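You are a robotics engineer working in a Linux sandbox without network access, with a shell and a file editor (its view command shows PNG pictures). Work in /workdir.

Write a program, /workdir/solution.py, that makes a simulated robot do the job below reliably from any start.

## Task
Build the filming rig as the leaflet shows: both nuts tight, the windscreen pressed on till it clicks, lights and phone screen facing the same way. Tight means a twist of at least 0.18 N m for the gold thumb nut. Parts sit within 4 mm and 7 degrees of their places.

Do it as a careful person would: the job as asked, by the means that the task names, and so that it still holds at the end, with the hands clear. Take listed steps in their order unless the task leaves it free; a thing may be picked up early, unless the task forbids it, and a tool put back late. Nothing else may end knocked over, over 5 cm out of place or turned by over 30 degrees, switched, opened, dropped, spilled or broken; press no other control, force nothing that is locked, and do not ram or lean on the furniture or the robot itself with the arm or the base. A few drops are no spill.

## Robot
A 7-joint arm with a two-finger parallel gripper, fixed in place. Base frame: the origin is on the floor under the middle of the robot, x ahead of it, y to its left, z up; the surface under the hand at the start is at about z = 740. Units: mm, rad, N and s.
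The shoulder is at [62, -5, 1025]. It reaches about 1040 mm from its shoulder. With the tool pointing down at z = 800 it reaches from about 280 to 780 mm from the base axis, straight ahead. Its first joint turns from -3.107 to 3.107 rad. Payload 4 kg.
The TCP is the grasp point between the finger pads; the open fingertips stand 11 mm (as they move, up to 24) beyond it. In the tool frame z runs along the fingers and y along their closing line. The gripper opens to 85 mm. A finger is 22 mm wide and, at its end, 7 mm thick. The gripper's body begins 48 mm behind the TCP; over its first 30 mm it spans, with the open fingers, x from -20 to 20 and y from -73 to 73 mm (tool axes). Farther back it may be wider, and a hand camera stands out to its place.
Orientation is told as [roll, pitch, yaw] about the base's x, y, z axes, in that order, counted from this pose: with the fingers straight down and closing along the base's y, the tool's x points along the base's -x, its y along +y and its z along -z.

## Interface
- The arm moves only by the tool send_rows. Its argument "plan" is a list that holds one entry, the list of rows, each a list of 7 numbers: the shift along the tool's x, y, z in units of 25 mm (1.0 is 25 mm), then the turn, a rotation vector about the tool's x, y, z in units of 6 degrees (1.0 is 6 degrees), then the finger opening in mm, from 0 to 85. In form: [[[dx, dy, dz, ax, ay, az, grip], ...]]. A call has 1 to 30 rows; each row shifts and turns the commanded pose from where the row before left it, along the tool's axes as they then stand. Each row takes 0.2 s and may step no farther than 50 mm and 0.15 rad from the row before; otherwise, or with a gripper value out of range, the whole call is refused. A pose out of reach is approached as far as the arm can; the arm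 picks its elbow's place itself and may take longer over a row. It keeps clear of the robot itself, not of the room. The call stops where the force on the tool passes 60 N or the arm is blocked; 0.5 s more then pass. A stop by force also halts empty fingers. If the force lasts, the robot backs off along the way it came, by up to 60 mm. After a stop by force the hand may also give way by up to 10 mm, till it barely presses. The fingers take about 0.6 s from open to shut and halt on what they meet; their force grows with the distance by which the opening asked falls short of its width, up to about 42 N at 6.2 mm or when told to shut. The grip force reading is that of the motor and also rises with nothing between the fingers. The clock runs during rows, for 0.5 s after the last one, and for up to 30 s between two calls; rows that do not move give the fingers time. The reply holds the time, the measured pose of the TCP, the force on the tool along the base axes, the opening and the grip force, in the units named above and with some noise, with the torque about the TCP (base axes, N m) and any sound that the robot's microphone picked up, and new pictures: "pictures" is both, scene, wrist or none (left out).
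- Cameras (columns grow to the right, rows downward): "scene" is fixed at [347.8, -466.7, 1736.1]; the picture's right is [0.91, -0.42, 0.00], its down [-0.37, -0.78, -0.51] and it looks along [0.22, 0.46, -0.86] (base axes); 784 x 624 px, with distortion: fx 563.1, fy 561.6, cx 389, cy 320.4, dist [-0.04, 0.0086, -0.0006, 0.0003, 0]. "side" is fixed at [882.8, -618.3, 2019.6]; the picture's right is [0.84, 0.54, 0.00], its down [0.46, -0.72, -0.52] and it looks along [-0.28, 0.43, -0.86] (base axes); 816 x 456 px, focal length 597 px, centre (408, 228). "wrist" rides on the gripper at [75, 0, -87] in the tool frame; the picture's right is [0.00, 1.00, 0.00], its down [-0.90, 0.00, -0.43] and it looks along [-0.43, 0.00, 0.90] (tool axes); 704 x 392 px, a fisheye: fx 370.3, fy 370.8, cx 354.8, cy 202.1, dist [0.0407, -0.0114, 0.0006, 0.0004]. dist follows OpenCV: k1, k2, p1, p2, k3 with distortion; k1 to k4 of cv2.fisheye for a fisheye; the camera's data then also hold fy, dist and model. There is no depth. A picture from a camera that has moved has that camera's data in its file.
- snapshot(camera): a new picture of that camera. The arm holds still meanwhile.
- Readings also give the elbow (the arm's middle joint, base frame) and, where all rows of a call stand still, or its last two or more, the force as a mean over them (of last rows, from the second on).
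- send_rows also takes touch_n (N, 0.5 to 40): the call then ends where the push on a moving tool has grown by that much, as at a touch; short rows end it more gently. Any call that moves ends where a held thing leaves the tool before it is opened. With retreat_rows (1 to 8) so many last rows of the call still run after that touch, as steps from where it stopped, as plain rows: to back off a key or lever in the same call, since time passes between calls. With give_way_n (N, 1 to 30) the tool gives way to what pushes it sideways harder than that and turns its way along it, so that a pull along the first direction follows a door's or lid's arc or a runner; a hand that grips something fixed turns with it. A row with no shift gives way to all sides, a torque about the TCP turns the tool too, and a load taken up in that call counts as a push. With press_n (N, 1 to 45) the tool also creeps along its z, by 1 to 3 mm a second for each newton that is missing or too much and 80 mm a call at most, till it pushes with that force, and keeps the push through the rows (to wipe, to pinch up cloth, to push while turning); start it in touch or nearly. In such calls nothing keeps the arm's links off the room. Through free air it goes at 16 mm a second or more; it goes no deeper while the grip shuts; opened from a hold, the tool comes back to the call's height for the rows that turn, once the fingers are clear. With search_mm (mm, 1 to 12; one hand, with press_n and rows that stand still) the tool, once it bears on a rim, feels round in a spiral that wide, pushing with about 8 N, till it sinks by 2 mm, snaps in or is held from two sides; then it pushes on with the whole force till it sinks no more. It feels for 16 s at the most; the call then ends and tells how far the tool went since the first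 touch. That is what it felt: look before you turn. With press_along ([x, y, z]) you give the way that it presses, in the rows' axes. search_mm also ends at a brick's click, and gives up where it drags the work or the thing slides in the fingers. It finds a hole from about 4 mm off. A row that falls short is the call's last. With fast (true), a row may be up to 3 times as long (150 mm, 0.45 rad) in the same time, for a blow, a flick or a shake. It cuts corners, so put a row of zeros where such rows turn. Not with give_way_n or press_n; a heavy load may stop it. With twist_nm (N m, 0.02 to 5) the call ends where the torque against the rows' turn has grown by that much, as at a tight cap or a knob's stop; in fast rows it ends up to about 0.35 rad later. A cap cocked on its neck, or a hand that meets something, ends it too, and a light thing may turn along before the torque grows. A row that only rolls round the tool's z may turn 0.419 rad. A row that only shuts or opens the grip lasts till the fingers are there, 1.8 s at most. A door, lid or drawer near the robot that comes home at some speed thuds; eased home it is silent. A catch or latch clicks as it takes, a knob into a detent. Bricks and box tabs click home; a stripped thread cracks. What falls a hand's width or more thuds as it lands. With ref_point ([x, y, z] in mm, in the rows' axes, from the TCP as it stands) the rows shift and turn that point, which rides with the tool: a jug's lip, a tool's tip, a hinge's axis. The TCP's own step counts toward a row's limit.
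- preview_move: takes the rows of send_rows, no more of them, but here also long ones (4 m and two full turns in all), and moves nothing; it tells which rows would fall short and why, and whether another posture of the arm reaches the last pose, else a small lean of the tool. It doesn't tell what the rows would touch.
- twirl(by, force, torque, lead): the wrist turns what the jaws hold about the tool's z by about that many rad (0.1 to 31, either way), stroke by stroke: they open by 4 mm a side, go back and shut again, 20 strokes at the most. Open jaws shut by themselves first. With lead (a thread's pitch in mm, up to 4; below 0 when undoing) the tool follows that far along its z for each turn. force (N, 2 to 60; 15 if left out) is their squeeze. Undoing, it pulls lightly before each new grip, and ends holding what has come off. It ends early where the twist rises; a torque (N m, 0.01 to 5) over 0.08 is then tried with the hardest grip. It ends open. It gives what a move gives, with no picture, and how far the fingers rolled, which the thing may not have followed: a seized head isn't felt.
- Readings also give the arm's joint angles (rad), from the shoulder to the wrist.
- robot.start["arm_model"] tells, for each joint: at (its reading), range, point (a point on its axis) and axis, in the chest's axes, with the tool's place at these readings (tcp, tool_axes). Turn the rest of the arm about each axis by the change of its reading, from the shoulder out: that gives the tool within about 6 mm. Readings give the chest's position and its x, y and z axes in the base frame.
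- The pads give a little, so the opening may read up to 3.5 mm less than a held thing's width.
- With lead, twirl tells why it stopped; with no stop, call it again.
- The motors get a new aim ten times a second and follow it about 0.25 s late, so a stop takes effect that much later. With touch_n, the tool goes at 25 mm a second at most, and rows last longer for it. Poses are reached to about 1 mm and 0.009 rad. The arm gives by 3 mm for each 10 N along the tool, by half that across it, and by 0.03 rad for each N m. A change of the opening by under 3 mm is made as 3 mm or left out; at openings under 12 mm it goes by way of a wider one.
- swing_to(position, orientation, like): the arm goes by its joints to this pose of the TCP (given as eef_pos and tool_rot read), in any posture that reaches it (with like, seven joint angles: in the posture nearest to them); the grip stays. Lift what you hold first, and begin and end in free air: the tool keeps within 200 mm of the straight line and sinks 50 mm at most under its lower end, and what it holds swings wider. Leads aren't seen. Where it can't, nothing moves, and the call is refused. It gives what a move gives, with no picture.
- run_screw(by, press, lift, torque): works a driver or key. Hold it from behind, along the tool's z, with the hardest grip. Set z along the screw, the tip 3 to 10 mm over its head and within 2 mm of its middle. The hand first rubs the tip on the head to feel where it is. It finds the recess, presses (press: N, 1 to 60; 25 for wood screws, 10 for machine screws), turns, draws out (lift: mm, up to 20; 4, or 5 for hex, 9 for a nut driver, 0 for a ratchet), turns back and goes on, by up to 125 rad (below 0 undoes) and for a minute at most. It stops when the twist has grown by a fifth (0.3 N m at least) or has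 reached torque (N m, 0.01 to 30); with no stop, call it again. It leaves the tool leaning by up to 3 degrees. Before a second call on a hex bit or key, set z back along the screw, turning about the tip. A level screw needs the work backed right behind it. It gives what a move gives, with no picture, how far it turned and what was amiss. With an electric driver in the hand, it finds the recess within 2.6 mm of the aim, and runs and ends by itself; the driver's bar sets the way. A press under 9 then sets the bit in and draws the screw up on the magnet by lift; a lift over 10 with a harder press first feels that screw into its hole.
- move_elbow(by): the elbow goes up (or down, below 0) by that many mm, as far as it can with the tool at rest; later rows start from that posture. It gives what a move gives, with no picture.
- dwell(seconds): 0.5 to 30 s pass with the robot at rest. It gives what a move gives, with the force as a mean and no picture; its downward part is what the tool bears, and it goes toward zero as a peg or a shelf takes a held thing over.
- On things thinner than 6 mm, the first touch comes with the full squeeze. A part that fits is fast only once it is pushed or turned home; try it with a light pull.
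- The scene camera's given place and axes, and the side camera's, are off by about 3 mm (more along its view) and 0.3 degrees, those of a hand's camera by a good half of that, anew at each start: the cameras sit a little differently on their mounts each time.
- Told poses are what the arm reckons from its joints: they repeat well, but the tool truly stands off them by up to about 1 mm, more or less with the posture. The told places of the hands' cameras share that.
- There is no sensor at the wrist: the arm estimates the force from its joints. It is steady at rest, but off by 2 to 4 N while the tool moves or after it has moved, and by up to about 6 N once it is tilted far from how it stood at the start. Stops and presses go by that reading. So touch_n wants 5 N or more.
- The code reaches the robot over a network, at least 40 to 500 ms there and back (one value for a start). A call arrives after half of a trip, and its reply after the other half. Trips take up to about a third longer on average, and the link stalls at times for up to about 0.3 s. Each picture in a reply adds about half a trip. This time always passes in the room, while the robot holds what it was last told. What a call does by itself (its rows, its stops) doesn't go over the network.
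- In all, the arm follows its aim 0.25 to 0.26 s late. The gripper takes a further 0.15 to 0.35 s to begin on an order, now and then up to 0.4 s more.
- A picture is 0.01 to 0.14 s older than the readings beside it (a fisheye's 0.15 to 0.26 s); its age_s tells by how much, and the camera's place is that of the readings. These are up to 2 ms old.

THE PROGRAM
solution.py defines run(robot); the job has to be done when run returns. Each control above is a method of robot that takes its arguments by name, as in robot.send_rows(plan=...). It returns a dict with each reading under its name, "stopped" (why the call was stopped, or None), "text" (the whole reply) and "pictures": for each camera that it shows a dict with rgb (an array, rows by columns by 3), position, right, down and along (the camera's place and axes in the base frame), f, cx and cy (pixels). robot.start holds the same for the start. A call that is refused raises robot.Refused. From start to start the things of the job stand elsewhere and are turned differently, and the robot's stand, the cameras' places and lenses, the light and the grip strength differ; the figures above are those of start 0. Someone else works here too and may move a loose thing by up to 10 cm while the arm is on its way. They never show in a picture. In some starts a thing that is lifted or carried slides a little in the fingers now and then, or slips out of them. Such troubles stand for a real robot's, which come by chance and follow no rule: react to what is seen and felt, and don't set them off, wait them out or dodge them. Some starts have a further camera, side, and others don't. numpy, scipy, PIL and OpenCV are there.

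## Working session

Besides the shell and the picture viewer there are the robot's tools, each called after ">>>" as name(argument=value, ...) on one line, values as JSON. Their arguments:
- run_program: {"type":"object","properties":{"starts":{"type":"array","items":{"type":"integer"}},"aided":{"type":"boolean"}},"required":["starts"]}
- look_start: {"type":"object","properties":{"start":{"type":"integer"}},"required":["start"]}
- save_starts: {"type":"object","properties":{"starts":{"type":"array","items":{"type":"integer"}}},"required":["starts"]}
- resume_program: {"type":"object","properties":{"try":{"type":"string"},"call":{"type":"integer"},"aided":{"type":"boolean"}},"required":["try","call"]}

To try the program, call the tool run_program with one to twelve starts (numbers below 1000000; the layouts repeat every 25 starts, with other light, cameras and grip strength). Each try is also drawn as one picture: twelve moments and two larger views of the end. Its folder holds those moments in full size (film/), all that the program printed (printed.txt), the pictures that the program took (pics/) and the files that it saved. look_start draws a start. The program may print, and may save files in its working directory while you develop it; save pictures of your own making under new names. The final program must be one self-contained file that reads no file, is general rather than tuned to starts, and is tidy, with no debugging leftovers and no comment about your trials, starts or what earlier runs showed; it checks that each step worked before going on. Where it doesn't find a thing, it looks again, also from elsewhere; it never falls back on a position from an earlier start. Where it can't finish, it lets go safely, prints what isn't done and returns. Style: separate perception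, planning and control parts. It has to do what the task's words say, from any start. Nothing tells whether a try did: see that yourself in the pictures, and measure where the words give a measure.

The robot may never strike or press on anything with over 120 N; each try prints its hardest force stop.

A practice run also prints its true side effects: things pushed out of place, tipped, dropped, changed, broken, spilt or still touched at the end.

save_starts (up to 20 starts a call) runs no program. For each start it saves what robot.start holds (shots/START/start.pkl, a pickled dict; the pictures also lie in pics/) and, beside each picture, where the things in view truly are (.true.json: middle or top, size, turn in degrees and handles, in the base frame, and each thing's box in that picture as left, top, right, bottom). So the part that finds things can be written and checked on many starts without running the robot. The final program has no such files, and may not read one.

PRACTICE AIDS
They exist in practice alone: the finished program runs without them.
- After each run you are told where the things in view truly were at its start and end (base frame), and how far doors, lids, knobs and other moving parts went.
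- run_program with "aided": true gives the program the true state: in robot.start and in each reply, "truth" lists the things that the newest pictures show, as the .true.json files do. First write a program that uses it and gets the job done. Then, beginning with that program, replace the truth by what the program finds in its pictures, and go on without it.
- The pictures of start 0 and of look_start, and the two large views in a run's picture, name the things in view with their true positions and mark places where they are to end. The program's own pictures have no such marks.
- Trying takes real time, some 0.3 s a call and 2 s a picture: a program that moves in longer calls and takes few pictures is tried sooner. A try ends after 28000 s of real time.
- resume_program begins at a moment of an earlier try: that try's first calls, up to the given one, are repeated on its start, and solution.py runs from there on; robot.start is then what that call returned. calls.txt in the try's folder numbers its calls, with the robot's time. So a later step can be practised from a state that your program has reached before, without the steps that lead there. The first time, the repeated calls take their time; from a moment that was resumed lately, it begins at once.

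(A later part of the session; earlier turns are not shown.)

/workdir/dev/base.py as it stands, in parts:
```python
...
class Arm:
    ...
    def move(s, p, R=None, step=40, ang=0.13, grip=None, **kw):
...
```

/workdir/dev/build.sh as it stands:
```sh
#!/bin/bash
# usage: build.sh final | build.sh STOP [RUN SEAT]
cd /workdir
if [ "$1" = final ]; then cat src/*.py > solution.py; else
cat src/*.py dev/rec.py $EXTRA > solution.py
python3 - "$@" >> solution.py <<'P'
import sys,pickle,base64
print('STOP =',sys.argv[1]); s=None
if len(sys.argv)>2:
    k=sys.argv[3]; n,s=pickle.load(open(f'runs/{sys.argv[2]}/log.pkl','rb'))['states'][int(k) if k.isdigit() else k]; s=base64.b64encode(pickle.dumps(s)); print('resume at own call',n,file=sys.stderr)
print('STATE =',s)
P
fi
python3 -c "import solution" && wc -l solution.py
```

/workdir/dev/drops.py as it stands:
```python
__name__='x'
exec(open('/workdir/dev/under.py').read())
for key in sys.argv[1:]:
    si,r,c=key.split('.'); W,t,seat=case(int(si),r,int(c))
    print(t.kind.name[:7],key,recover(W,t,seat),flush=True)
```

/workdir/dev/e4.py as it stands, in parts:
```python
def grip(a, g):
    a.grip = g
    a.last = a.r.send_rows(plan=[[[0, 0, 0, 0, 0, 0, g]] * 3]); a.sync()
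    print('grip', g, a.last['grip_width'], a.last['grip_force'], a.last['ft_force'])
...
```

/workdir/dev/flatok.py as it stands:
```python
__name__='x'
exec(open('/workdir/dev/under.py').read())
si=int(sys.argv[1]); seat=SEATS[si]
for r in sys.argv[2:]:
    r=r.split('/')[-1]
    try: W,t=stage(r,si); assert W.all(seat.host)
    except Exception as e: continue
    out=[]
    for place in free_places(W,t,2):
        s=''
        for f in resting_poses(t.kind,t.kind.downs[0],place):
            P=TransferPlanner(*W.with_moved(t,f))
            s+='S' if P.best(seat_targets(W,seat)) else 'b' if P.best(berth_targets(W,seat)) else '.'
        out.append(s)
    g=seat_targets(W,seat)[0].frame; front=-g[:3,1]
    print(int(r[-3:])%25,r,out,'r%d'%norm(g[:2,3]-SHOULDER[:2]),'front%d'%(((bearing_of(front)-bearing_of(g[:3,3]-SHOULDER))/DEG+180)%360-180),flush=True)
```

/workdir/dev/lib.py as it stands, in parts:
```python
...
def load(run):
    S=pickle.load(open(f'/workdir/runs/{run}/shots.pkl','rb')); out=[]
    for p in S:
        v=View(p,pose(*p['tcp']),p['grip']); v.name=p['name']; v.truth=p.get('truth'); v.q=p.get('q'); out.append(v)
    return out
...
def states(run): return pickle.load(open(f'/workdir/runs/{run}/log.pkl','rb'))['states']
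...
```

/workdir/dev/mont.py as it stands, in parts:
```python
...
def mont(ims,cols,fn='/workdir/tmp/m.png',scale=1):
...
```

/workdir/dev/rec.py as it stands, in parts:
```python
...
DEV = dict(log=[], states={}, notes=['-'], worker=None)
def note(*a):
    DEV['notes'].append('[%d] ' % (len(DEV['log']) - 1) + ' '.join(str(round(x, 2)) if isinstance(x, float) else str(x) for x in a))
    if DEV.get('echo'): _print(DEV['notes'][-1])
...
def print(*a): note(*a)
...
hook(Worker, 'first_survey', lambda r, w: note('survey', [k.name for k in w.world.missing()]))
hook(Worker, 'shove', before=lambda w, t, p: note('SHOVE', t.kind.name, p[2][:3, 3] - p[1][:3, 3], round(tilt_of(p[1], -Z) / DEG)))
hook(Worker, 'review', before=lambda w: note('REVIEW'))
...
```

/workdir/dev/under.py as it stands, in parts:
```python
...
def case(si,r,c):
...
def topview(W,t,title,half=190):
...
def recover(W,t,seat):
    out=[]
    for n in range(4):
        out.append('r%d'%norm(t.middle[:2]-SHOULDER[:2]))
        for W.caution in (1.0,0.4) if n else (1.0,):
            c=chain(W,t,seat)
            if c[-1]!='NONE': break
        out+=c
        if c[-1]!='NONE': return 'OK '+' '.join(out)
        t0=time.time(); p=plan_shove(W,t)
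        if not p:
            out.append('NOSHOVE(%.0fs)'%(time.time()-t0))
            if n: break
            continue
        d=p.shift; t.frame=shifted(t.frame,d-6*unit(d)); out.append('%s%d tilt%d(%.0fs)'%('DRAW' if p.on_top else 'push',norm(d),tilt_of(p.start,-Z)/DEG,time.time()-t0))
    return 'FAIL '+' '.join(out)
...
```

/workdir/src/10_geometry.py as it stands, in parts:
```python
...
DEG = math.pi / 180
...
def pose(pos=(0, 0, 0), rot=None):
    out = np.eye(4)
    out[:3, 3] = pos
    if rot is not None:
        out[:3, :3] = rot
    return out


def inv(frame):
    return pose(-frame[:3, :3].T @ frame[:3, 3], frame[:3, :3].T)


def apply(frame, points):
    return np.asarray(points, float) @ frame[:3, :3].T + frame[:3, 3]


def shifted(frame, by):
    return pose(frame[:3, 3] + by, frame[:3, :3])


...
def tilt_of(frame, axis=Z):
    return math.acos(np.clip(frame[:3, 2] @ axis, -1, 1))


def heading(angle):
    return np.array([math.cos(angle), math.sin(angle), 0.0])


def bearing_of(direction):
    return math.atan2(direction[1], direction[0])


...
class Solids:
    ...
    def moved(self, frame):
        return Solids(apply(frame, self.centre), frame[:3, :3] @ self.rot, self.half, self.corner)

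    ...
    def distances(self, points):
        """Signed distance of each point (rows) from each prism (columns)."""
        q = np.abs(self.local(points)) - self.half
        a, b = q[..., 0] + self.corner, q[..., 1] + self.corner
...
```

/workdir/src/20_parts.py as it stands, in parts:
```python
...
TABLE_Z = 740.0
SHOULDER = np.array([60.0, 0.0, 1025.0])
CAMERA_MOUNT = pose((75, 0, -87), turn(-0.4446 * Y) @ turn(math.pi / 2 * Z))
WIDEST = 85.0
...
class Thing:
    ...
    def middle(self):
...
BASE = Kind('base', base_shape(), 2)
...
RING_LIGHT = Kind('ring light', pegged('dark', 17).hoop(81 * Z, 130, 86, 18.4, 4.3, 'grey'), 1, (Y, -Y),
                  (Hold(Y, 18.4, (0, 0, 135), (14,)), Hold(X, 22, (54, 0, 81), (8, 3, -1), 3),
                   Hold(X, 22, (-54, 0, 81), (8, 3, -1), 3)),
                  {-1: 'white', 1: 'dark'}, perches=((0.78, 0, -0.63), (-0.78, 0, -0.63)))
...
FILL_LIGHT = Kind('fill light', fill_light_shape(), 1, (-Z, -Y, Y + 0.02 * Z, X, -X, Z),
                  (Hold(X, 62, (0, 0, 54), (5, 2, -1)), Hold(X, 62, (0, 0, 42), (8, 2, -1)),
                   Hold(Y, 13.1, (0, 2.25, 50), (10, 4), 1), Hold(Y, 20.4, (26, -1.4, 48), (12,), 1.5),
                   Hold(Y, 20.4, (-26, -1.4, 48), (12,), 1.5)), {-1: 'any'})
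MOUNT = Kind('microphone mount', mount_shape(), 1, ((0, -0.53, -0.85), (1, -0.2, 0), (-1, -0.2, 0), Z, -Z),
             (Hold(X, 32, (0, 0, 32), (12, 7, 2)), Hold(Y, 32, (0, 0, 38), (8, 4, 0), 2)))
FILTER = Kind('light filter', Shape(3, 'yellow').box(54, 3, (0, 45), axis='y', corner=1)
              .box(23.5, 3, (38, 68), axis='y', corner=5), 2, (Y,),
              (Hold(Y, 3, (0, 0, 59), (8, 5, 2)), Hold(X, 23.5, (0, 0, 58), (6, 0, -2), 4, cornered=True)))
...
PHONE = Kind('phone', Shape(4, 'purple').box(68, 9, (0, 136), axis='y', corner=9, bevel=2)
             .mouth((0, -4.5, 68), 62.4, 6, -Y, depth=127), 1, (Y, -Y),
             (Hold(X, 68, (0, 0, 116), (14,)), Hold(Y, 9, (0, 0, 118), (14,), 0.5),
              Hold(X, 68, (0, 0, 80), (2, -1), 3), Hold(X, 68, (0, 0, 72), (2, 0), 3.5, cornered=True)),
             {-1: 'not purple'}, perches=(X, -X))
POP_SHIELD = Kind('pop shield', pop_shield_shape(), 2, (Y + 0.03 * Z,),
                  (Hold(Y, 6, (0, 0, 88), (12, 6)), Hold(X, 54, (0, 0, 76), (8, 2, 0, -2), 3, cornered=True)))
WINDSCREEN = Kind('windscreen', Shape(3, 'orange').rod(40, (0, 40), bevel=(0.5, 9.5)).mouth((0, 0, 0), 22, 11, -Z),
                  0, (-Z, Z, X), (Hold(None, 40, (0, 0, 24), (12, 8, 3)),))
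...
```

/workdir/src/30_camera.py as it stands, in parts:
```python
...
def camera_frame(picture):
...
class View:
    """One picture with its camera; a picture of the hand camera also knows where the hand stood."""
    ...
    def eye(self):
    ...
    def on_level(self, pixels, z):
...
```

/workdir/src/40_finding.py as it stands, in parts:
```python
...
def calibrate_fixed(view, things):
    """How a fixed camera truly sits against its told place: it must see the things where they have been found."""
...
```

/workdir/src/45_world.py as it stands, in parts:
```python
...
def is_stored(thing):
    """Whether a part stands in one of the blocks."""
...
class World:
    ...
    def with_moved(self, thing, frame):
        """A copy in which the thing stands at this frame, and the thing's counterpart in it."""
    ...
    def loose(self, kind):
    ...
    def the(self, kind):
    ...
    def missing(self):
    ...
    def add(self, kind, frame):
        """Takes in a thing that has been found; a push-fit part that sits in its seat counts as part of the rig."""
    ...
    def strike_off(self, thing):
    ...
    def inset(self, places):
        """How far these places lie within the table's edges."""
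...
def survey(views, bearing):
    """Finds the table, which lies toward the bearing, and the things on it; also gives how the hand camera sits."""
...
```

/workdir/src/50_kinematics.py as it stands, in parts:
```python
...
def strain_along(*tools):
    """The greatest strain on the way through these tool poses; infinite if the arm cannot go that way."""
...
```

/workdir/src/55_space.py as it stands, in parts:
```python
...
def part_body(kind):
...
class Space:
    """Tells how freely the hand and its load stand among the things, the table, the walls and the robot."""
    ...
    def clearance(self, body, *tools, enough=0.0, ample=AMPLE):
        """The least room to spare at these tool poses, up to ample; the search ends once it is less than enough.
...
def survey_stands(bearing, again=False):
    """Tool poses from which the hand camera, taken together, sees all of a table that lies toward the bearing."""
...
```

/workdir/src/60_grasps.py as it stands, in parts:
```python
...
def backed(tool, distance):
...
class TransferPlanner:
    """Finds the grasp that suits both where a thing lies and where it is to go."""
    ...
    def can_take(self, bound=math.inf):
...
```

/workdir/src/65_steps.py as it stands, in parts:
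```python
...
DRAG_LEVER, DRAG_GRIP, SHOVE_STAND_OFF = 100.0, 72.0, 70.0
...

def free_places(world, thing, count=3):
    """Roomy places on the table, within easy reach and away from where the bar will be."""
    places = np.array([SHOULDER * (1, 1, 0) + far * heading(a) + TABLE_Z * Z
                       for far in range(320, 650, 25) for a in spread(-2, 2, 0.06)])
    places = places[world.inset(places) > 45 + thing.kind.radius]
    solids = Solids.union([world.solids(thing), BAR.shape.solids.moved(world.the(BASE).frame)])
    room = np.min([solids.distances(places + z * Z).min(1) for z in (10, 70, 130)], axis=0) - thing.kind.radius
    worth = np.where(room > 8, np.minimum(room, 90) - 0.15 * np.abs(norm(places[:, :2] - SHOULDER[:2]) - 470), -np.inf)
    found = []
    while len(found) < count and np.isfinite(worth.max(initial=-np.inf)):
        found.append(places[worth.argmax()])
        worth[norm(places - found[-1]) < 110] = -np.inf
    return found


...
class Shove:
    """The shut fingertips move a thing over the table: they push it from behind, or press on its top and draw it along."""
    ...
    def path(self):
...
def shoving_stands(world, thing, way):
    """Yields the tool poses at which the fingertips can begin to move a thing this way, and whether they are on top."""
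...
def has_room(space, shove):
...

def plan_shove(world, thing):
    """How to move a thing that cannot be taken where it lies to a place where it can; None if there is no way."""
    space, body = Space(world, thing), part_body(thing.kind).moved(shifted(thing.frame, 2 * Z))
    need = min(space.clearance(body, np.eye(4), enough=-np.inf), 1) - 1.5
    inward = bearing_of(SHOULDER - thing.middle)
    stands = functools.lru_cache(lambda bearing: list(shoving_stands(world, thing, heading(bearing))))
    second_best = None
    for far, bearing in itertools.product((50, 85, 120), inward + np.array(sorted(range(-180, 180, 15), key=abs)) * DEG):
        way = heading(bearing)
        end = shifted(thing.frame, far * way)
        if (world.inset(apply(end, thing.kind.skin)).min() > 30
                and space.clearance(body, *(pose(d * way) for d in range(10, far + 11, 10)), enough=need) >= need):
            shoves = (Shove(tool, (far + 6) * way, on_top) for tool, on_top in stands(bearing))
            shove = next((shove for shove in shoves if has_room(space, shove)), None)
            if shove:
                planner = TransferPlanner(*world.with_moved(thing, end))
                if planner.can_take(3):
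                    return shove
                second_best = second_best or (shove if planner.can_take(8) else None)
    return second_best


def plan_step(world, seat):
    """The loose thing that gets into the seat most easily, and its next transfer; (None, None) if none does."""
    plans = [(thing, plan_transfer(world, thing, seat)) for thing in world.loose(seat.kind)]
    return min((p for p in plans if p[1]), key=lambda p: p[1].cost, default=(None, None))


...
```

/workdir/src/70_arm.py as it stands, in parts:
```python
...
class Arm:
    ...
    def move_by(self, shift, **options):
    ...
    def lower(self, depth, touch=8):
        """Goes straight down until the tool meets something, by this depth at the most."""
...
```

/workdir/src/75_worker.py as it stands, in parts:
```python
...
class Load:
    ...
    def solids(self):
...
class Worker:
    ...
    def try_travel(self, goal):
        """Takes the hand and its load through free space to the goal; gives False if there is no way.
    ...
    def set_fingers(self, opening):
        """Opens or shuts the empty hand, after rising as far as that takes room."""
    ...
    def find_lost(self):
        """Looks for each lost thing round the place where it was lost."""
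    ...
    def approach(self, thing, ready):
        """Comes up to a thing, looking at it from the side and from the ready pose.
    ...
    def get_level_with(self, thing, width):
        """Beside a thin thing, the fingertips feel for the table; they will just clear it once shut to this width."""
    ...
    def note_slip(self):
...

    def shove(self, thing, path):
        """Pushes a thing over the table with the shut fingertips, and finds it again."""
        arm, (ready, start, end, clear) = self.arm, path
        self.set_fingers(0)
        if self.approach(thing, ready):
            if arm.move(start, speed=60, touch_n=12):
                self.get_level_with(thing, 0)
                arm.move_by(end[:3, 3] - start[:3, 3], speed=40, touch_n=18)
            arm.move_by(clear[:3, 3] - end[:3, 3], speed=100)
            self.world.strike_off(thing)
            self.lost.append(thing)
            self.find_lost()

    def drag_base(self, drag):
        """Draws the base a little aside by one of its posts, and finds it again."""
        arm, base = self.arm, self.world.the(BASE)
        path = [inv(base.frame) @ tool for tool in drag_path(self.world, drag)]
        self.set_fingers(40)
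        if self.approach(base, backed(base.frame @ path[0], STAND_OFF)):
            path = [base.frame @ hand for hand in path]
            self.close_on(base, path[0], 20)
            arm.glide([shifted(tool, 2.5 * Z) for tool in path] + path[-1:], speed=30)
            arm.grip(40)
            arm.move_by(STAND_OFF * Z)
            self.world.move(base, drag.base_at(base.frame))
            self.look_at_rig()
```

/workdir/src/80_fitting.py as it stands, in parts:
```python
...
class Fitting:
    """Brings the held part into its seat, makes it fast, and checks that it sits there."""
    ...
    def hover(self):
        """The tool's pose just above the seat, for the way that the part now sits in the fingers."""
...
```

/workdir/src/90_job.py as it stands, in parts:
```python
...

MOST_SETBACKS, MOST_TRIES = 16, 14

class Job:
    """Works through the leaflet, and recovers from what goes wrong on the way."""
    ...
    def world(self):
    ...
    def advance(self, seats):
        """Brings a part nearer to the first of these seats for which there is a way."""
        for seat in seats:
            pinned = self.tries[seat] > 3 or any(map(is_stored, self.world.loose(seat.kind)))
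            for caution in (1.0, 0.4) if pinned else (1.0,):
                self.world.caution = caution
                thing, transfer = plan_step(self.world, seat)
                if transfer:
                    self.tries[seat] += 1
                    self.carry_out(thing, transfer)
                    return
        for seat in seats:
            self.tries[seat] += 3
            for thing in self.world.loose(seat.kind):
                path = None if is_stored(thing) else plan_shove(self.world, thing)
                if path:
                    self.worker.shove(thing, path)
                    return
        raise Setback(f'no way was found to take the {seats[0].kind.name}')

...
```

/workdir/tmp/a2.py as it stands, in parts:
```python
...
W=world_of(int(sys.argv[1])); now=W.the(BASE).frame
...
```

```bash
cd /workdir && export OMP_NUM_THREADS=1 OPENBLAS_NUM_THREADS=1; cat > tmp/t2.py <<'E'
__name__='x'
exec(open('/workdir/dev/under.py').read())
ims=[]
for key in sys.argv[1:]:
    si,r,c=key.split('.'); W,t,seat=case(int(si),r,int(c)); ims.append(topview(W,t,t.kind.name[:6]+' '+key))
    W.caution=.4
    space, body = Space(W, t), part_body(t.kind).moved(shifted(t.frame, 2 * Z))
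    need = min(space.clearance(body, np.eye(4), enough=-np.inf), 1) - 1.5
    s=''
    for b in range(0,360,15):
        way=heading(b*DEG)
        if space.clearance(body, *(pose(d * way) for d in range(10, 61, 10)), enough=need) < need: s+='#'; continue
        st=list(shoving_stands(W,t,way))
        ok=[far for far in (25,56) if any(has_room(space,Shove(tool,far*way,top)) for tool,top in st)]
        s+='.' if not st else 's' if not ok else 'r' if ok==[25] else 'R'
    print(key,'down',(-t.frame[2,:3]).round(1),'take',TransferPlanner(W,t).can_take(),s,flush=True)
mont(ims,6,scale=.66)
E
python3 tmp/t2.py 4.234.0 4.235.2 4.236.3 4.237.0 4.237.2 4.233.2 4.236.2 5.234.3 5.236.0 5.237.0 9.237.3 10.237.0 12.237.0 12.237.2 12.239.2 12.240.2 9.241.0 9.241.3 & python3 dev/flatok.py 9 runs/033_start2{33,34,35,36,37,38,39,40,41} > tmp/d1.txt; wait; cat tmp/d1.txt
```

```text
4.234.0 down [-0. -0. -1.] take False .ss#######.sssss..######
4.235.2 down [-0. -0. -1.] take False .......srsr########rRRRs
4.236.3 down [-1.  -0.2 -0. ] take False ###########ss####..r##ss
4.237.0 down [-0. -0. -1.] take False .........rrsrsr#####....
4.237.2 down [ 0. -0.  1.] take False sss...........#########s
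4.233.2 down [ 0. -0.  1.] take False RRRrrrrrrrrrRRRrrsrrrrsr
4.236.2 down [ 0. -0.  1.] take True #####............#######
5.234.3 down [ 1. -0. -0.] take False ....########rrrr########
5.236.0 down [ 0. -0.  1.] take False ......###########s......
5.237.0 down [ 0. -0.  1.] take True s........s#RR#####rRsss.
9.237.3 down [-0.  1. -0.] take False srR.sR#################s
10.237.0 down [-0.  1. -0.] take False ..s.sr.s..sssss######ss.
12.237.0 down [ 1. -0. -0.] take False rrss.......ssss#######rr
12.237.2 down [ 0. -0.  1.] take False rrr...........#########r
12.239.2 down [ 1. -0. -0.] take False .....rsr##########rrrr..
12.240.2 down [ 1. -0. -0.] take False sss######.srsrrs#######s
9.241.0 down [-0.  1. -0.] take True ####RR########RRR#######
9.241.3 down [-0.  1. -0.] take True ####RRRRRRRRRRR#########
8 033_start233 ['SSSSSSSS', 'SSSSSSSS'] r379 front-103
9 033_start234 ['SS......', '......S.'] r521 front161
10 033_start235 ['SSSSSSSS', 'SSSSSSSS'] r428 front-82
11 033_start236 ['bbbbbbbb', 'bbbbbbbb'] r527 front-38
12 033_start237 ['bbbbb.bb', 'b.bbb..b'] r543 front-7
13 033_start238 ['bSbbbbbb', 'bbSbbbbb'] r461 front-37
14 033_start239 ['SSSSSSSS', 'SSSSSSSS'] r389 front-83
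15 033_start240 ['SSSSSSSS', 'SSSSSSSS'] r549 front150
16 033_start241 ['........', '........'] r567 front175
```

View /workdir/tmp/m.png

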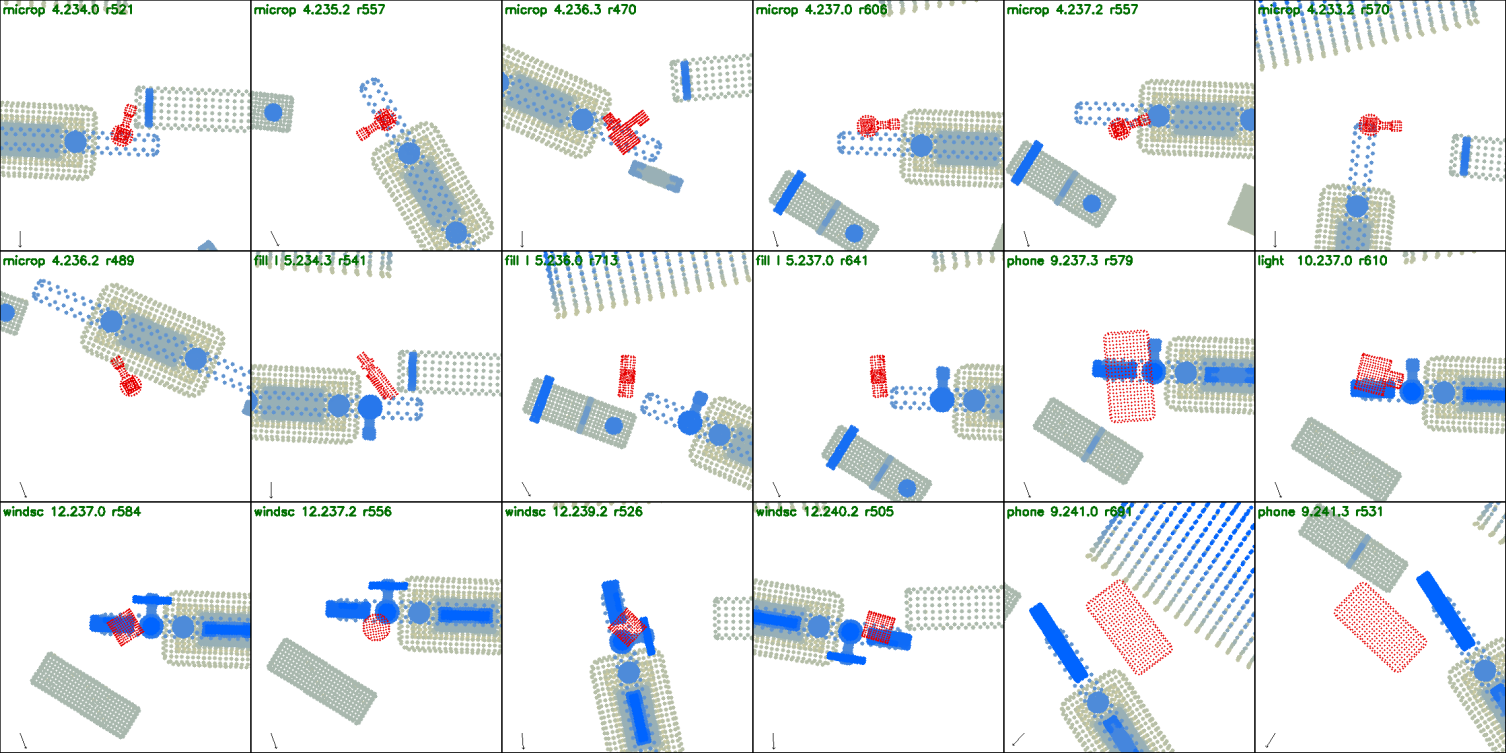

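```bash
cd /workdir && export OMP_NUM_THREADS=1 OPENBLAS_NUM_THREADS=1; python3 - <<'E'
def sub(p,a,b):
    s=open(p).read(); assert s.count(a)==1,(p,a,s.count(a)); open(p,'w').write(s.replace(a,b))
p='src/65_steps.py'
sub(p,'''def free_places(world''','''def room_round(solids, places):
    """How far each of these places on the table is from anything that stands beside or over it."""
    return np.min([solids.distances(places * (1, 1, 0) + (TABLE_Z + z) * Z).min(1) for z in (10, 70, 130)], axis=0)


def free_places(world''')
sub(p,"    room = np.min([solids.distances(places + z * Z).min(1) for z in (10, 70, 130)], axis=0) - thing.kind.radius","    room = room_round(solids, places) - thing.kind.radius")
s=open(p).read(); a=s.index('def plan_shove'); b=s.index('def plan_step')
s=s[:a]+'''def plan_shove(world, thing):
    """How to move a thing that cannot be taken where it lies to a place where it can, or at least farther into the open.
    None if there is no way."""
    space, body = Space(world, thing), part_body(thing.kind).moved(shifted(thing.frame, 2 * Z))
    need = min(space.clearance(body, np.eye(4), enough=-np.inf), 1) - 1.5
    bearings = bearing_of(SHOULDER - thing.middle) + np.array(sorted(range(-180, 180, 15), key=abs)) * DEG
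    stands = functools.lru_cache(lambda bearing: list(shoving_stands(world, thing, heading(bearing))))
    best, most = None, room_round(space.solids, thing.middle[None])[0] + 4
    for far, bearing in itertools.product((50, 85, 120, 25), bearings):
        way = heading(bearing)
        end = shifted(thing.frame, far * way)
        if (world.inset(apply(end, thing.kind.skin)).min() < 30
                or space.clearance(body, *(pose(d * way) for d in range(10, far + 11, 10)), enough=need) < need):
            continue
        shoves = (Shove(tool, (far + 6) * way, on_top) for tool, on_top in stands(bearing))
        shove = next((shove for shove in shoves if has_room(space, shove)), None)
        if shove:
            planner = TransferPlanner(*world.with_moved(thing, end))
            if planner.can_take(3):
                return shove
            worth = room_round(space.solids, thing.middle[None] + far * way)[0] + 1000 * planner.can_take(8)
            if worth > most:
                best, most = shove, worth
    return best


'''+s[b:]
open(p,'w').write(s)
p='src/75_worker.py'
s=open(p).read(); a=s.index('    def shove('); b=s.index('    def drag_base')
s=s[:a]+'''    def shove(self, thing, shove):
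        """Moves a thing over the table with the shut fingertips, and finds it again."""
        arm, ready, expected = self.arm, shove.path[0], thing.middle
        self.set_fingers(0)
        if not self.approach(thing, ready):
            return
        if arm.move(shifted(shove.start, (thing.middle - expected) * (1, 1, 0)), speed=60, touch_n=12):
            if not shove.on_top:
                self.get_level_with(thing, 0)
                arm.move_by(shove.shift, speed=40, touch_n=18)
            elif arm.lower(12, touch=7):
                arm.move_by(shove.shift, speed=30, press_n=10, press_along=(-arm.tool[2, :3]).tolist())
                arm.aim = arm.tool
                arm.move_by(3 * Z, speed=20)
        arm.move(backed(arm.aim, SHOVE_STAND_OFF), speed=100)
        self.world.strike_off(thing)
        self.lost.append(thing)
        self.find_lost()

'''+s[b:]
open(p,'w').write(s)
p='src/90_job.py'
sub(p,'''                path = None if is_stored(thing) else plan_shove(self.world, thing)
                if path:
                    self.worker.shove(thing, path)''','''                shove = None if is_stored(thing) else plan_shove(self.world, thing)
                if shove:
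                    self.worker.shove(thing, shove)''')
sub(p,"MOST_SETBACKS, MOST_TRIES = 16, 14","MOST_SETBACKS, MOST_TRIES = 18, 20")
sub('dev/rec.py',"p[2][:3, 3] - p[1][:3, 3], round(tilt_of(p[1], -Z) / DEG)","'top' if p.on_top else 'behind', p.shift, round(tilt_of(p.start, -Z) / DEG)")
sub('dev/under.py',"for n in range(4):","for n in range(5):")
E
echo 4.234.0 4.235.2 4.236.3 4.237.0 4.237.2 5.234.3 5.236.0 5.237.0 9.237.3 10.237.0 12.237.0 12.237.2 12.239.2 12.240.2 | timeout 570 xargs -n1 -P2 python3 dev/drops.py 2>&1 | sed 's/NONE //g; s/([0-9]*s)//g' | cut -c1-150; python3 dev/under.py; cat dev/drop.py
```

```text
microph 4.234.0 FAIL r521 NOSHOVE r521 NOSHOVE
microph 4.235.2 OK r557 push31 tilt57 r557 c0.5 pick15 place14 ->SEAT 
microph 4.236.3 FAIL r470 NOSHOVE r470 DRAW31 tilt25 r488 NOSHOVE
microph 4.237.0 FAIL r606 NOSHOVE r606 NOSHOVE
microph 4.237.2 FAIL r557 NOSHOVE r557 NOSHOVE
fill li 5.236.0 FAIL r713 NOSHOVE r713 NOSHOVE
fill li 5.234.3 FAIL r541 NOSHOVE r541 NOSHOVE
phone 9.237.3 OK r579 DRAW30 tilt25 r554 push91 tilt25 r639 DRAW91 tilt25 r724 c23.6 pick7 place7 ->90  c16.9 pick37 place52 ->slotted block  c0.6 pic
light f 10.237.0 FAIL r610 NOSHOVE r610 NOSHOVE
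windscr 12.237.0 FAIL r584 NOSHOVE r584 push31 tilt45 r602 NOSHOVE
windscr 12.237.2 FAIL r556 NOSHOVE r556 NOSHOVE
windscr 12.239.2 OK r526 push31 tilt57 r533 c4.0 pick61 place29 ->SEAT 
windscr 12.240.2 FAIL r505 NOSHOVE r505 NOSHOVE
fill li 5.237.0 FAIL r641 push56 tilt25 r598 push30 tilt0 r622 push31 tilt0 r597 push31 tilt0 r622 push31 tilt0
[('base', array([436.,  50., 786.])), ('leaflet', array([840.,  85., 878.])), ('fill light', array([614.,  29., 849.]))]
[636.   36.  741.5] [-0.24 -0.97  0.  ]
OK r577 NONE DRAW125 tilt45(18s) r589 c13.7 pick0 place0 ->90 (1s) c5.9 pick45 place44 ->SEAT (0s)
[636.   36.  741.5] [0.24 0.97 0.  ]
OK r577 c7.3 pick37 place52 ->SEAT (0s)
# dev: lets chosen parts tumble from a little above the table, once each, to practise the recovery
DROPS = {PHONE, FILTER, POP_SHIELD, MICROPHONE}
_take = Worker.take
def _dropping(w, thing, grasp):
    ok = _take(w, thing, grasp)
    if ok and thing.kind in DROPS:
        DROPS.discard(thing.kind); k = thing.kind
        rng = np.random.default_rng(len(DEV['log']))
        for place in free_places(w.world, thing) * 6:
            frame = shifted(k.resting((0, 0.45, -0.9), place, rng.uniform(0, 7)), 15 * Z)
            tool = frame @ inv(w.load.in_hand)
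            if strain_along(tool) < 1 and Space(w.world).clearance(w.body(), tool) > 15 and w.try_travel(tool): break
        w.arm.grip(60); w.arm.move(backed(w.arm.aim, 60)); note('DROPPED', k.name)
        w.note_slip()
    return ok
Worker.take = _dropping
```

```bash
cd /workdir; export OMP_NUM_THREADS=1 OPENBLAS_NUM_THREADS=1; grep -c "class Shove" src/65_steps.py; ls runs/041_start258/pics | grep wrist.png | head -12 | tr '\n' ' '; cat > tmp/t3.py <<'E'
__name__='x'
exec(open('/workdir/dev/under.py').read())
import base64
def pic(f):
    j=json.load(open(f[:-3]+'json')); j={k:(np.array(v) if isinstance(v,list) else v) for k,v in j.items()}; j['rgb']=np.ascontiguousarray(cv2.imread(f)[...,::-1]); return j
D='/workdir/runs/041_start258/pics/'
tool=lambda p:camera_frame(p)@inv(CAMERA_MOUNT)
scene=View(pic(D+'000_scene.png'),tool(pic(D+'000_wrist.png')),85)
bearing=bearing_of(scene.on_level(scene.middle[None],TABLE_Z)[0]-SHOULDER); n=len(list(survey_stands(bearing,False)))
P=[pic(f) for f in sorted(glob.glob(D+'*wrist.png'))[1:n+2]]
world,mount=survey([View(p,tool(p),o) for p,o in zip(P,[85,60,30]+[85]*9)],bearing); print(n,world.missing())
st=dict(states('033_start233')[10][1]); st['mount']=mount; st['scene']=calibrate_fixed(scene,world.things); st['table']=world.table
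print([(a,f[:3,3].round(),i) for a,f,i in st['things'] if a in('base','light filter','fill light','pop shield','windscreen')])
import os; os.makedirs('runs/041_start258',exist_ok=True); pickle.dump(dict(states={10:(375,st)}),open('runs/041_start258/log.pkl','wb'))
E
python3 tmp/t3.py; cat > dev/lostfilter.py <<'E'
_restore = restore
def restore(w, s):
    _restore(w, s); t = w.world.loose(FILTER)[0]; w.world.strike_off(t); w.arm.asked = WIDEST
    w.lost.append(Thing(FILTER, w.world.the(FILL_LIGHT).frame))
E
EXTRA=dev/lostfilter.py dev/build.sh 11 041_start258 10
```

```text
1
000_wrist.png 001_wrist.png 007_wrist.png 011_wrist.png 015_wrist.png 018_wrist.png 021_wrist.png 023_wrist.png 026_wrist.png 033_wrist.png 036_wrist.png 040_wrist.png 7 []
[('base', array([437.,  50., 741.]), None), ('pop shield', array([ 583., -122.,  764.]), None), ('light filter', array([544., 434., 748.]), None), ('windscreen', array([332., 232., 740.]), None), ('fill light', array([616.,  31., 824.]), 5)]
3223 solution.pyresume at own call 375
```

>>> resume_program(try="041_start258", call=375, aided=true)

```text
start 258: the program ran to its end; ended at 1327 s after 72 calls; force stops 0; side effects: none; picture: runs/042_start258/film.png
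truly, at the start (base frame, mm): filming rig base middle [438.0, 49.0, 786.0], turned -6.0 degrees; white battery pack middle [562.0, 185.0, 752.0], turned 163.0 degrees; pink rig bar middle [665.0, 85.0, 748.0], turned -90.0 degrees; stand ring light middle [558.0, -391.0, 827.0], turned 174.0 degrees; blue phone cradle middle [743.0, -226.0, 773.0], turned 114.0 degrees; grey fill light middle [603.0, -11.0, 751.0], turned 176.0 degrees; red microphone mount middle [657.0, -186.0, 760.0], turned 9.0 degrees; black pop shield middle [585.0, -122.0, 806.0], turned 174.0 degrees; purple phone middle [538.0, 504.0, 814.0], turned 6.0 degrees; yellow light filter middle [545.0, 435.0, 780.0], turned 6.0 degrees; silver pencil microphone middle [549.0, 389.0, 797.0], turned 6.0 degrees; gold thumb nut middle [578.0, 280.0, 747.0], turned 96.0 degrees; gold thumb nut middle [455.0, -217.0, 747.0], turned -174.0 degrees; orange windscreen middle [333.0, 233.0, 760.0], turned 158.0 degrees; peg block middle [571.0, -257.0, 751.0], turned -96.0 degrees
truly, at the end (base frame, mm): filming rig base middle [438.0, 50.0, 786.0], turned -6.0 degrees; white battery pack middle [438.0, 50.0, 766.0], turned 174.0 degrees; pink rig bar middle [438.0, 50.0, 814.0], turned 174.0 degrees; stand ring light middle [266.0, 141.0, 750.0], turned -8.0 degrees; blue phone cradle middle [438.0, 50.0, 840.0], turned 174.0 degrees; grey fill light middle [615.0, 31.0, 847.0], turned -6.0 degrees; red microphone mount middle [554.0, 22.0, 837.0], turned -6.0 degrees; black pop shield middle [585.0, -122.0, 806.0], turned 174.0 degrees; purple phone middle [438.0, 50.0, 912.0], turned -6.0 degrees; yellow light filter middle [615.0, 24.0, 876.0], turned 174.0 degrees; silver pencil microphone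 middle [556.0, 38.0, 889.0], turned -6.0 degrees; gold thumb nut middle [368.0, 57.0, 829.0], turned 78.0 degrees; gold thumb nut middle [508.0, 43.0, 829.0], turned 156.0 degrees; orange windscreen middle [377.0, 294.0, 760.0], turned 62.0 degrees; filming rig leaflet middle [836.0, 88.0, 873.0], turned -78.0 degrees; peg block middle [571.0, -257.0, 751.0], turned -96.0 degrees
[71]   seated light filter 0.62(0.70/0.94/82) [-0.5  -0.54 -3.39] [-0.82 -0.63 -0.59]  T[-1.6  0.1 -2. ] t0
```

```bash
cd /workdir && r=$(ls -d runs/* | tail -1); echo $r; cut -c1-150 $r/notes.txt | head -70
```

```text
runs/042_start258
-
[8]   NEAR light filter 0.65(0.70/0.95/253) [  87.38   42.89 -116.49] tilt 90  T[-1.   0.4 -0.5] t90
[8] === seat 10 light filter t 1196.5 cpu 2.1
[8] take light filter cost 4.2 w 23.5 tilt 15 up-tilt 105
[13]   refit light filter 0.60(0.66/0.95/159) [-0.21 -0.66  0.19] [-0.   -0.01  0.13]  T[-0.8  1.  -0.7] t90
[15]   refit light filter 0.59(0.63/0.96/286) [ 0.18  0.1  -0.24] [-0.02 -0.01 -0.06]  T[-0.9  1.  -0.5] t90
[19]   width 24.1
[20]   learn [ 0.12  0.45 -0.02] [0.14 0.02 0.46]  T[-0.9  0.6 -0.3] t90
[21] lay down
[26]   load SLIP [ 1.61 -0.51 12.24] [  0.02 -11.86  -0.39]  T[-1.1  0.2  0.6] t79
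[30]   SHOWN [ 1.96 -0.32 11.74] [  0.27 -11.55  -0.23]  T[-1.1 -0.   0.2] t114
[33]   load  [-0.12 -0.03  0.22] [ 0.01 -0.18  0.01]  T[-1.2  1.   0.8] t90
[38]   refit light filter 0.64(0.67/0.99/134) [ 0.33  0.43 -0.24] [-0.01  0.   -0.4 ]  T[-1.1  0.4 -0.3] t90
[38] === seat 10 light filter t 1266.1 cpu 9.74
[38] take light filter cost 4.64 w 23.5 tilt 45 up-tilt 45
[42]   refit light filter 0.58(0.63/0.97/139) [-0.64 -0.48 -0.42] [ 0.07  0.01 -0.85]  T[-0.2  1.3 -0.1] t90
[44]   refit light filter 0.57(0.61/0.95/258) [0.31 0.29 0.31] [0.   0.   0.17]  T[-0.5  1.  -0.4] t90
[48]   width 24.1
[49]   learn [-0.17  0.19 -0.19] [-0.07 -0.35 -0.17]  T[-0.5  0.7 -0.4] t90
[55]   load  [0.46 0.05 0.23] [-0.    0.42  0.02]  T[-0.4  0.7  0. ] t1
[55]   host fill light 0.49(0.73/0.75/45) [ 1.48 -0.47 -0.05] [0.01 0.03 0.02]  T[-2.   1.5 -2.5] t0
[57]   load  [0.47 0.06 0.22] [-0.01  0.41  0.03]  T[-0.5 -0.1  0.6] t1
[57]   host fill light 0.49(0.70/0.75/86) [0.11 0.15 0.  ] [ 0.16 -0.01  0.15]  T[-2.1  1.4 -2.5] t0
[62]   enter True ((0, 0),) [False, False] short 12.66 [-0.4   0.07]
[68]     push 22 felt 21.5 over floor 3.3
[68]   home True 0.26
[71]   seated light filter 0.62(0.70/0.94/82) [-0.5  -0.54 -3.39] [-0.82 -0.63 -0.59]  T[-1.6  0.1 -2. ] t0
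```

```bash
cd /workdir; python3 - <<'E'
import pickle
L=pickle.load(open('runs/042_start258/log.pkl','rb'))['log']; last=None
for i,(n,k,r) in enumerate(L):
    if isinstance(r,str): continue
    now=[(t['name'],t['centre']) for t in r.get('truth') or [] if 'ring light' in t['name']]
    if now and now!=last: print(i,r.get('time'),now); last=now
    if 'heard' in r['text']: print(i,[l for l in r['text'].splitlines() if 'heard' in l])
E
ls runs/042_start258/film | head -20
```

```text
0 1186.3 [('stand ring light', [266.0, 141.0, 750.0])]
00_0s.png
01_22s.png
02_75s.png
03_123s.png
04_158s.png
05_203s.png
06_256s.png
07_431s.png
08_698s.png
09_963s.png
10_1186s.png
11_1327s.png
```

View /workdir/runs/042_start258/film.png

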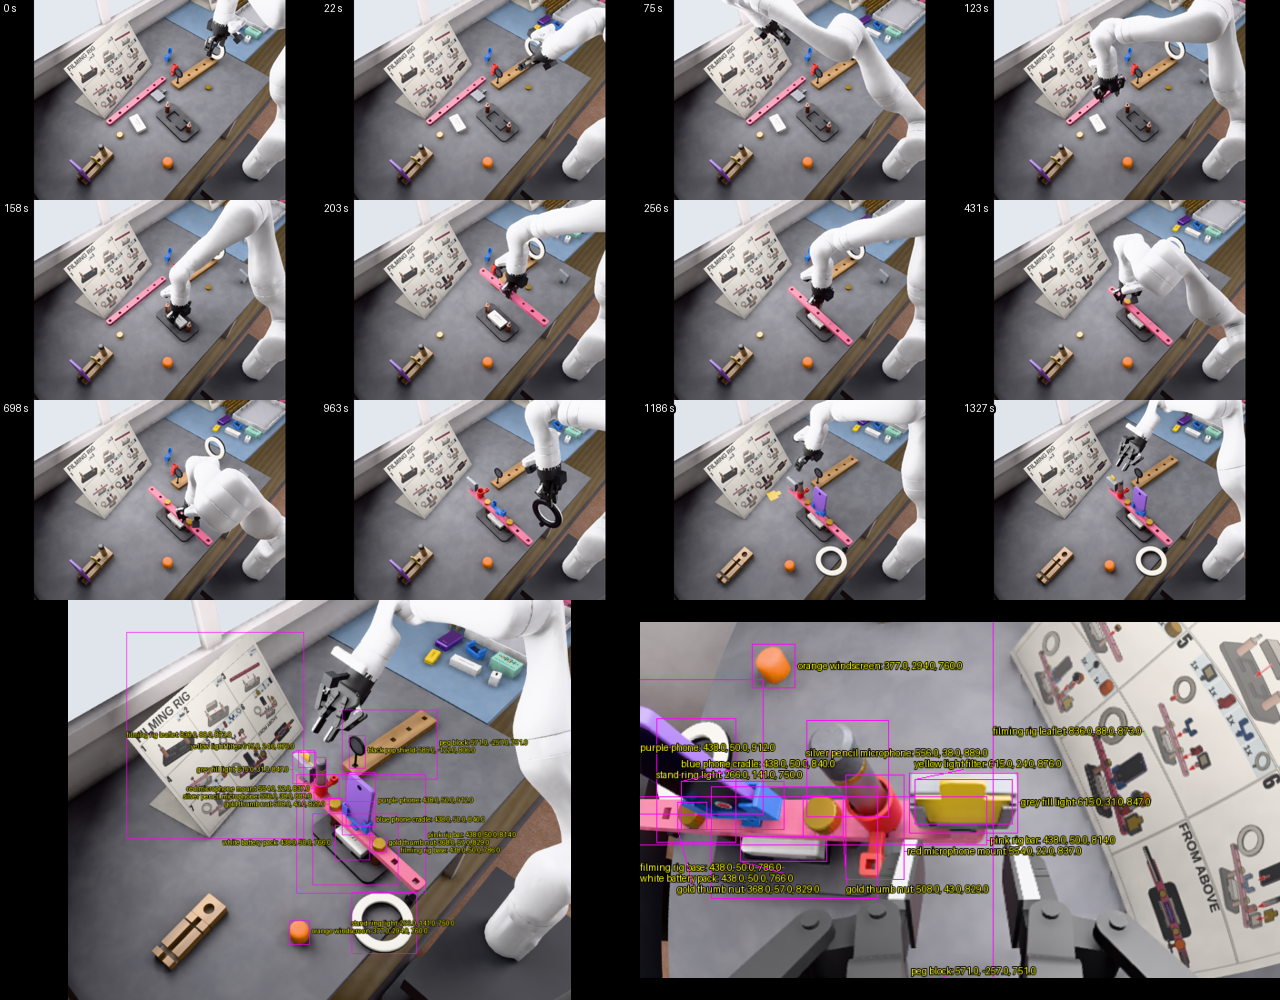

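```bash
cd /workdir && cat > dev/drop2.py <<'E'
# dev: lets chosen parts fall beside their seats, once each, and forces one shove, to practise the recovery
DROPS, FORCE = None, set()
_insert, _advance = Fitting.insert, Job.advance
def _dropping(f):
    global DROPS
    w = f.worker; rng = np.random.default_rng(int(abs(w.world.the(BASE).frame[0, 3])) + len(DEV['log']))
    if DROPS is None: DROPS = {[FILL_LIGHT, RING_LIGHT, MOUNT][rng.integers(3)], [PHONE, POP_SHIELD][rng.integers(2)], FILTER, WINDSCREEN}
    if f.seat.panel and f.kind in DROPS:
        DROPS.discard(f.kind); FORCE.add(f.kind)
        for _ in range(20):
            tool = shifted(f.hover(), rng.choice([-1, 1]) * rng.uniform(25, 45) * f.host.frame[:3, 1] * (f.kind is not WINDSCREEN) + rng.normal(0, 12, 3) * (1, 1, 0) + 30 * w.world.the(BASE).frame[:3, 1] * (f.kind is WINDSCREEN))
            if strain_along(tool) < 9 and Space(w.world).clearance(w.body(), tool) > 2 and w.try_travel(tool): break
        w.arm.grip(min(w.arm.opening + 14, 85), rows=6); w.arm.move(backed(w.arm.aim, 30)); note('DROPPED', f.kind.name)
        w.note_slip()
    return _insert(f)
def _forcing(j, seats):
    for k in list(FORCE):
        for t in j.world.loose(k):
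            FORCE.discard(k)
            s = None if is_stored(t) else plan_shove(j.world, t)
            note('FORCED', k.name, 'takeable', TransferPlanner(j.world, t).can_take(), bool(s))
            if s: return j.worker.shove(t, s)
    return _advance(j, seats)
Fitting.insert, Job.advance = _dropping, _forcing
E
sed -i 's/> 1150:/> 1600:/' dev/rec.py; EXTRA=dev/drop2.py dev/build.sh 99
```

```text
3243 solution.py
```

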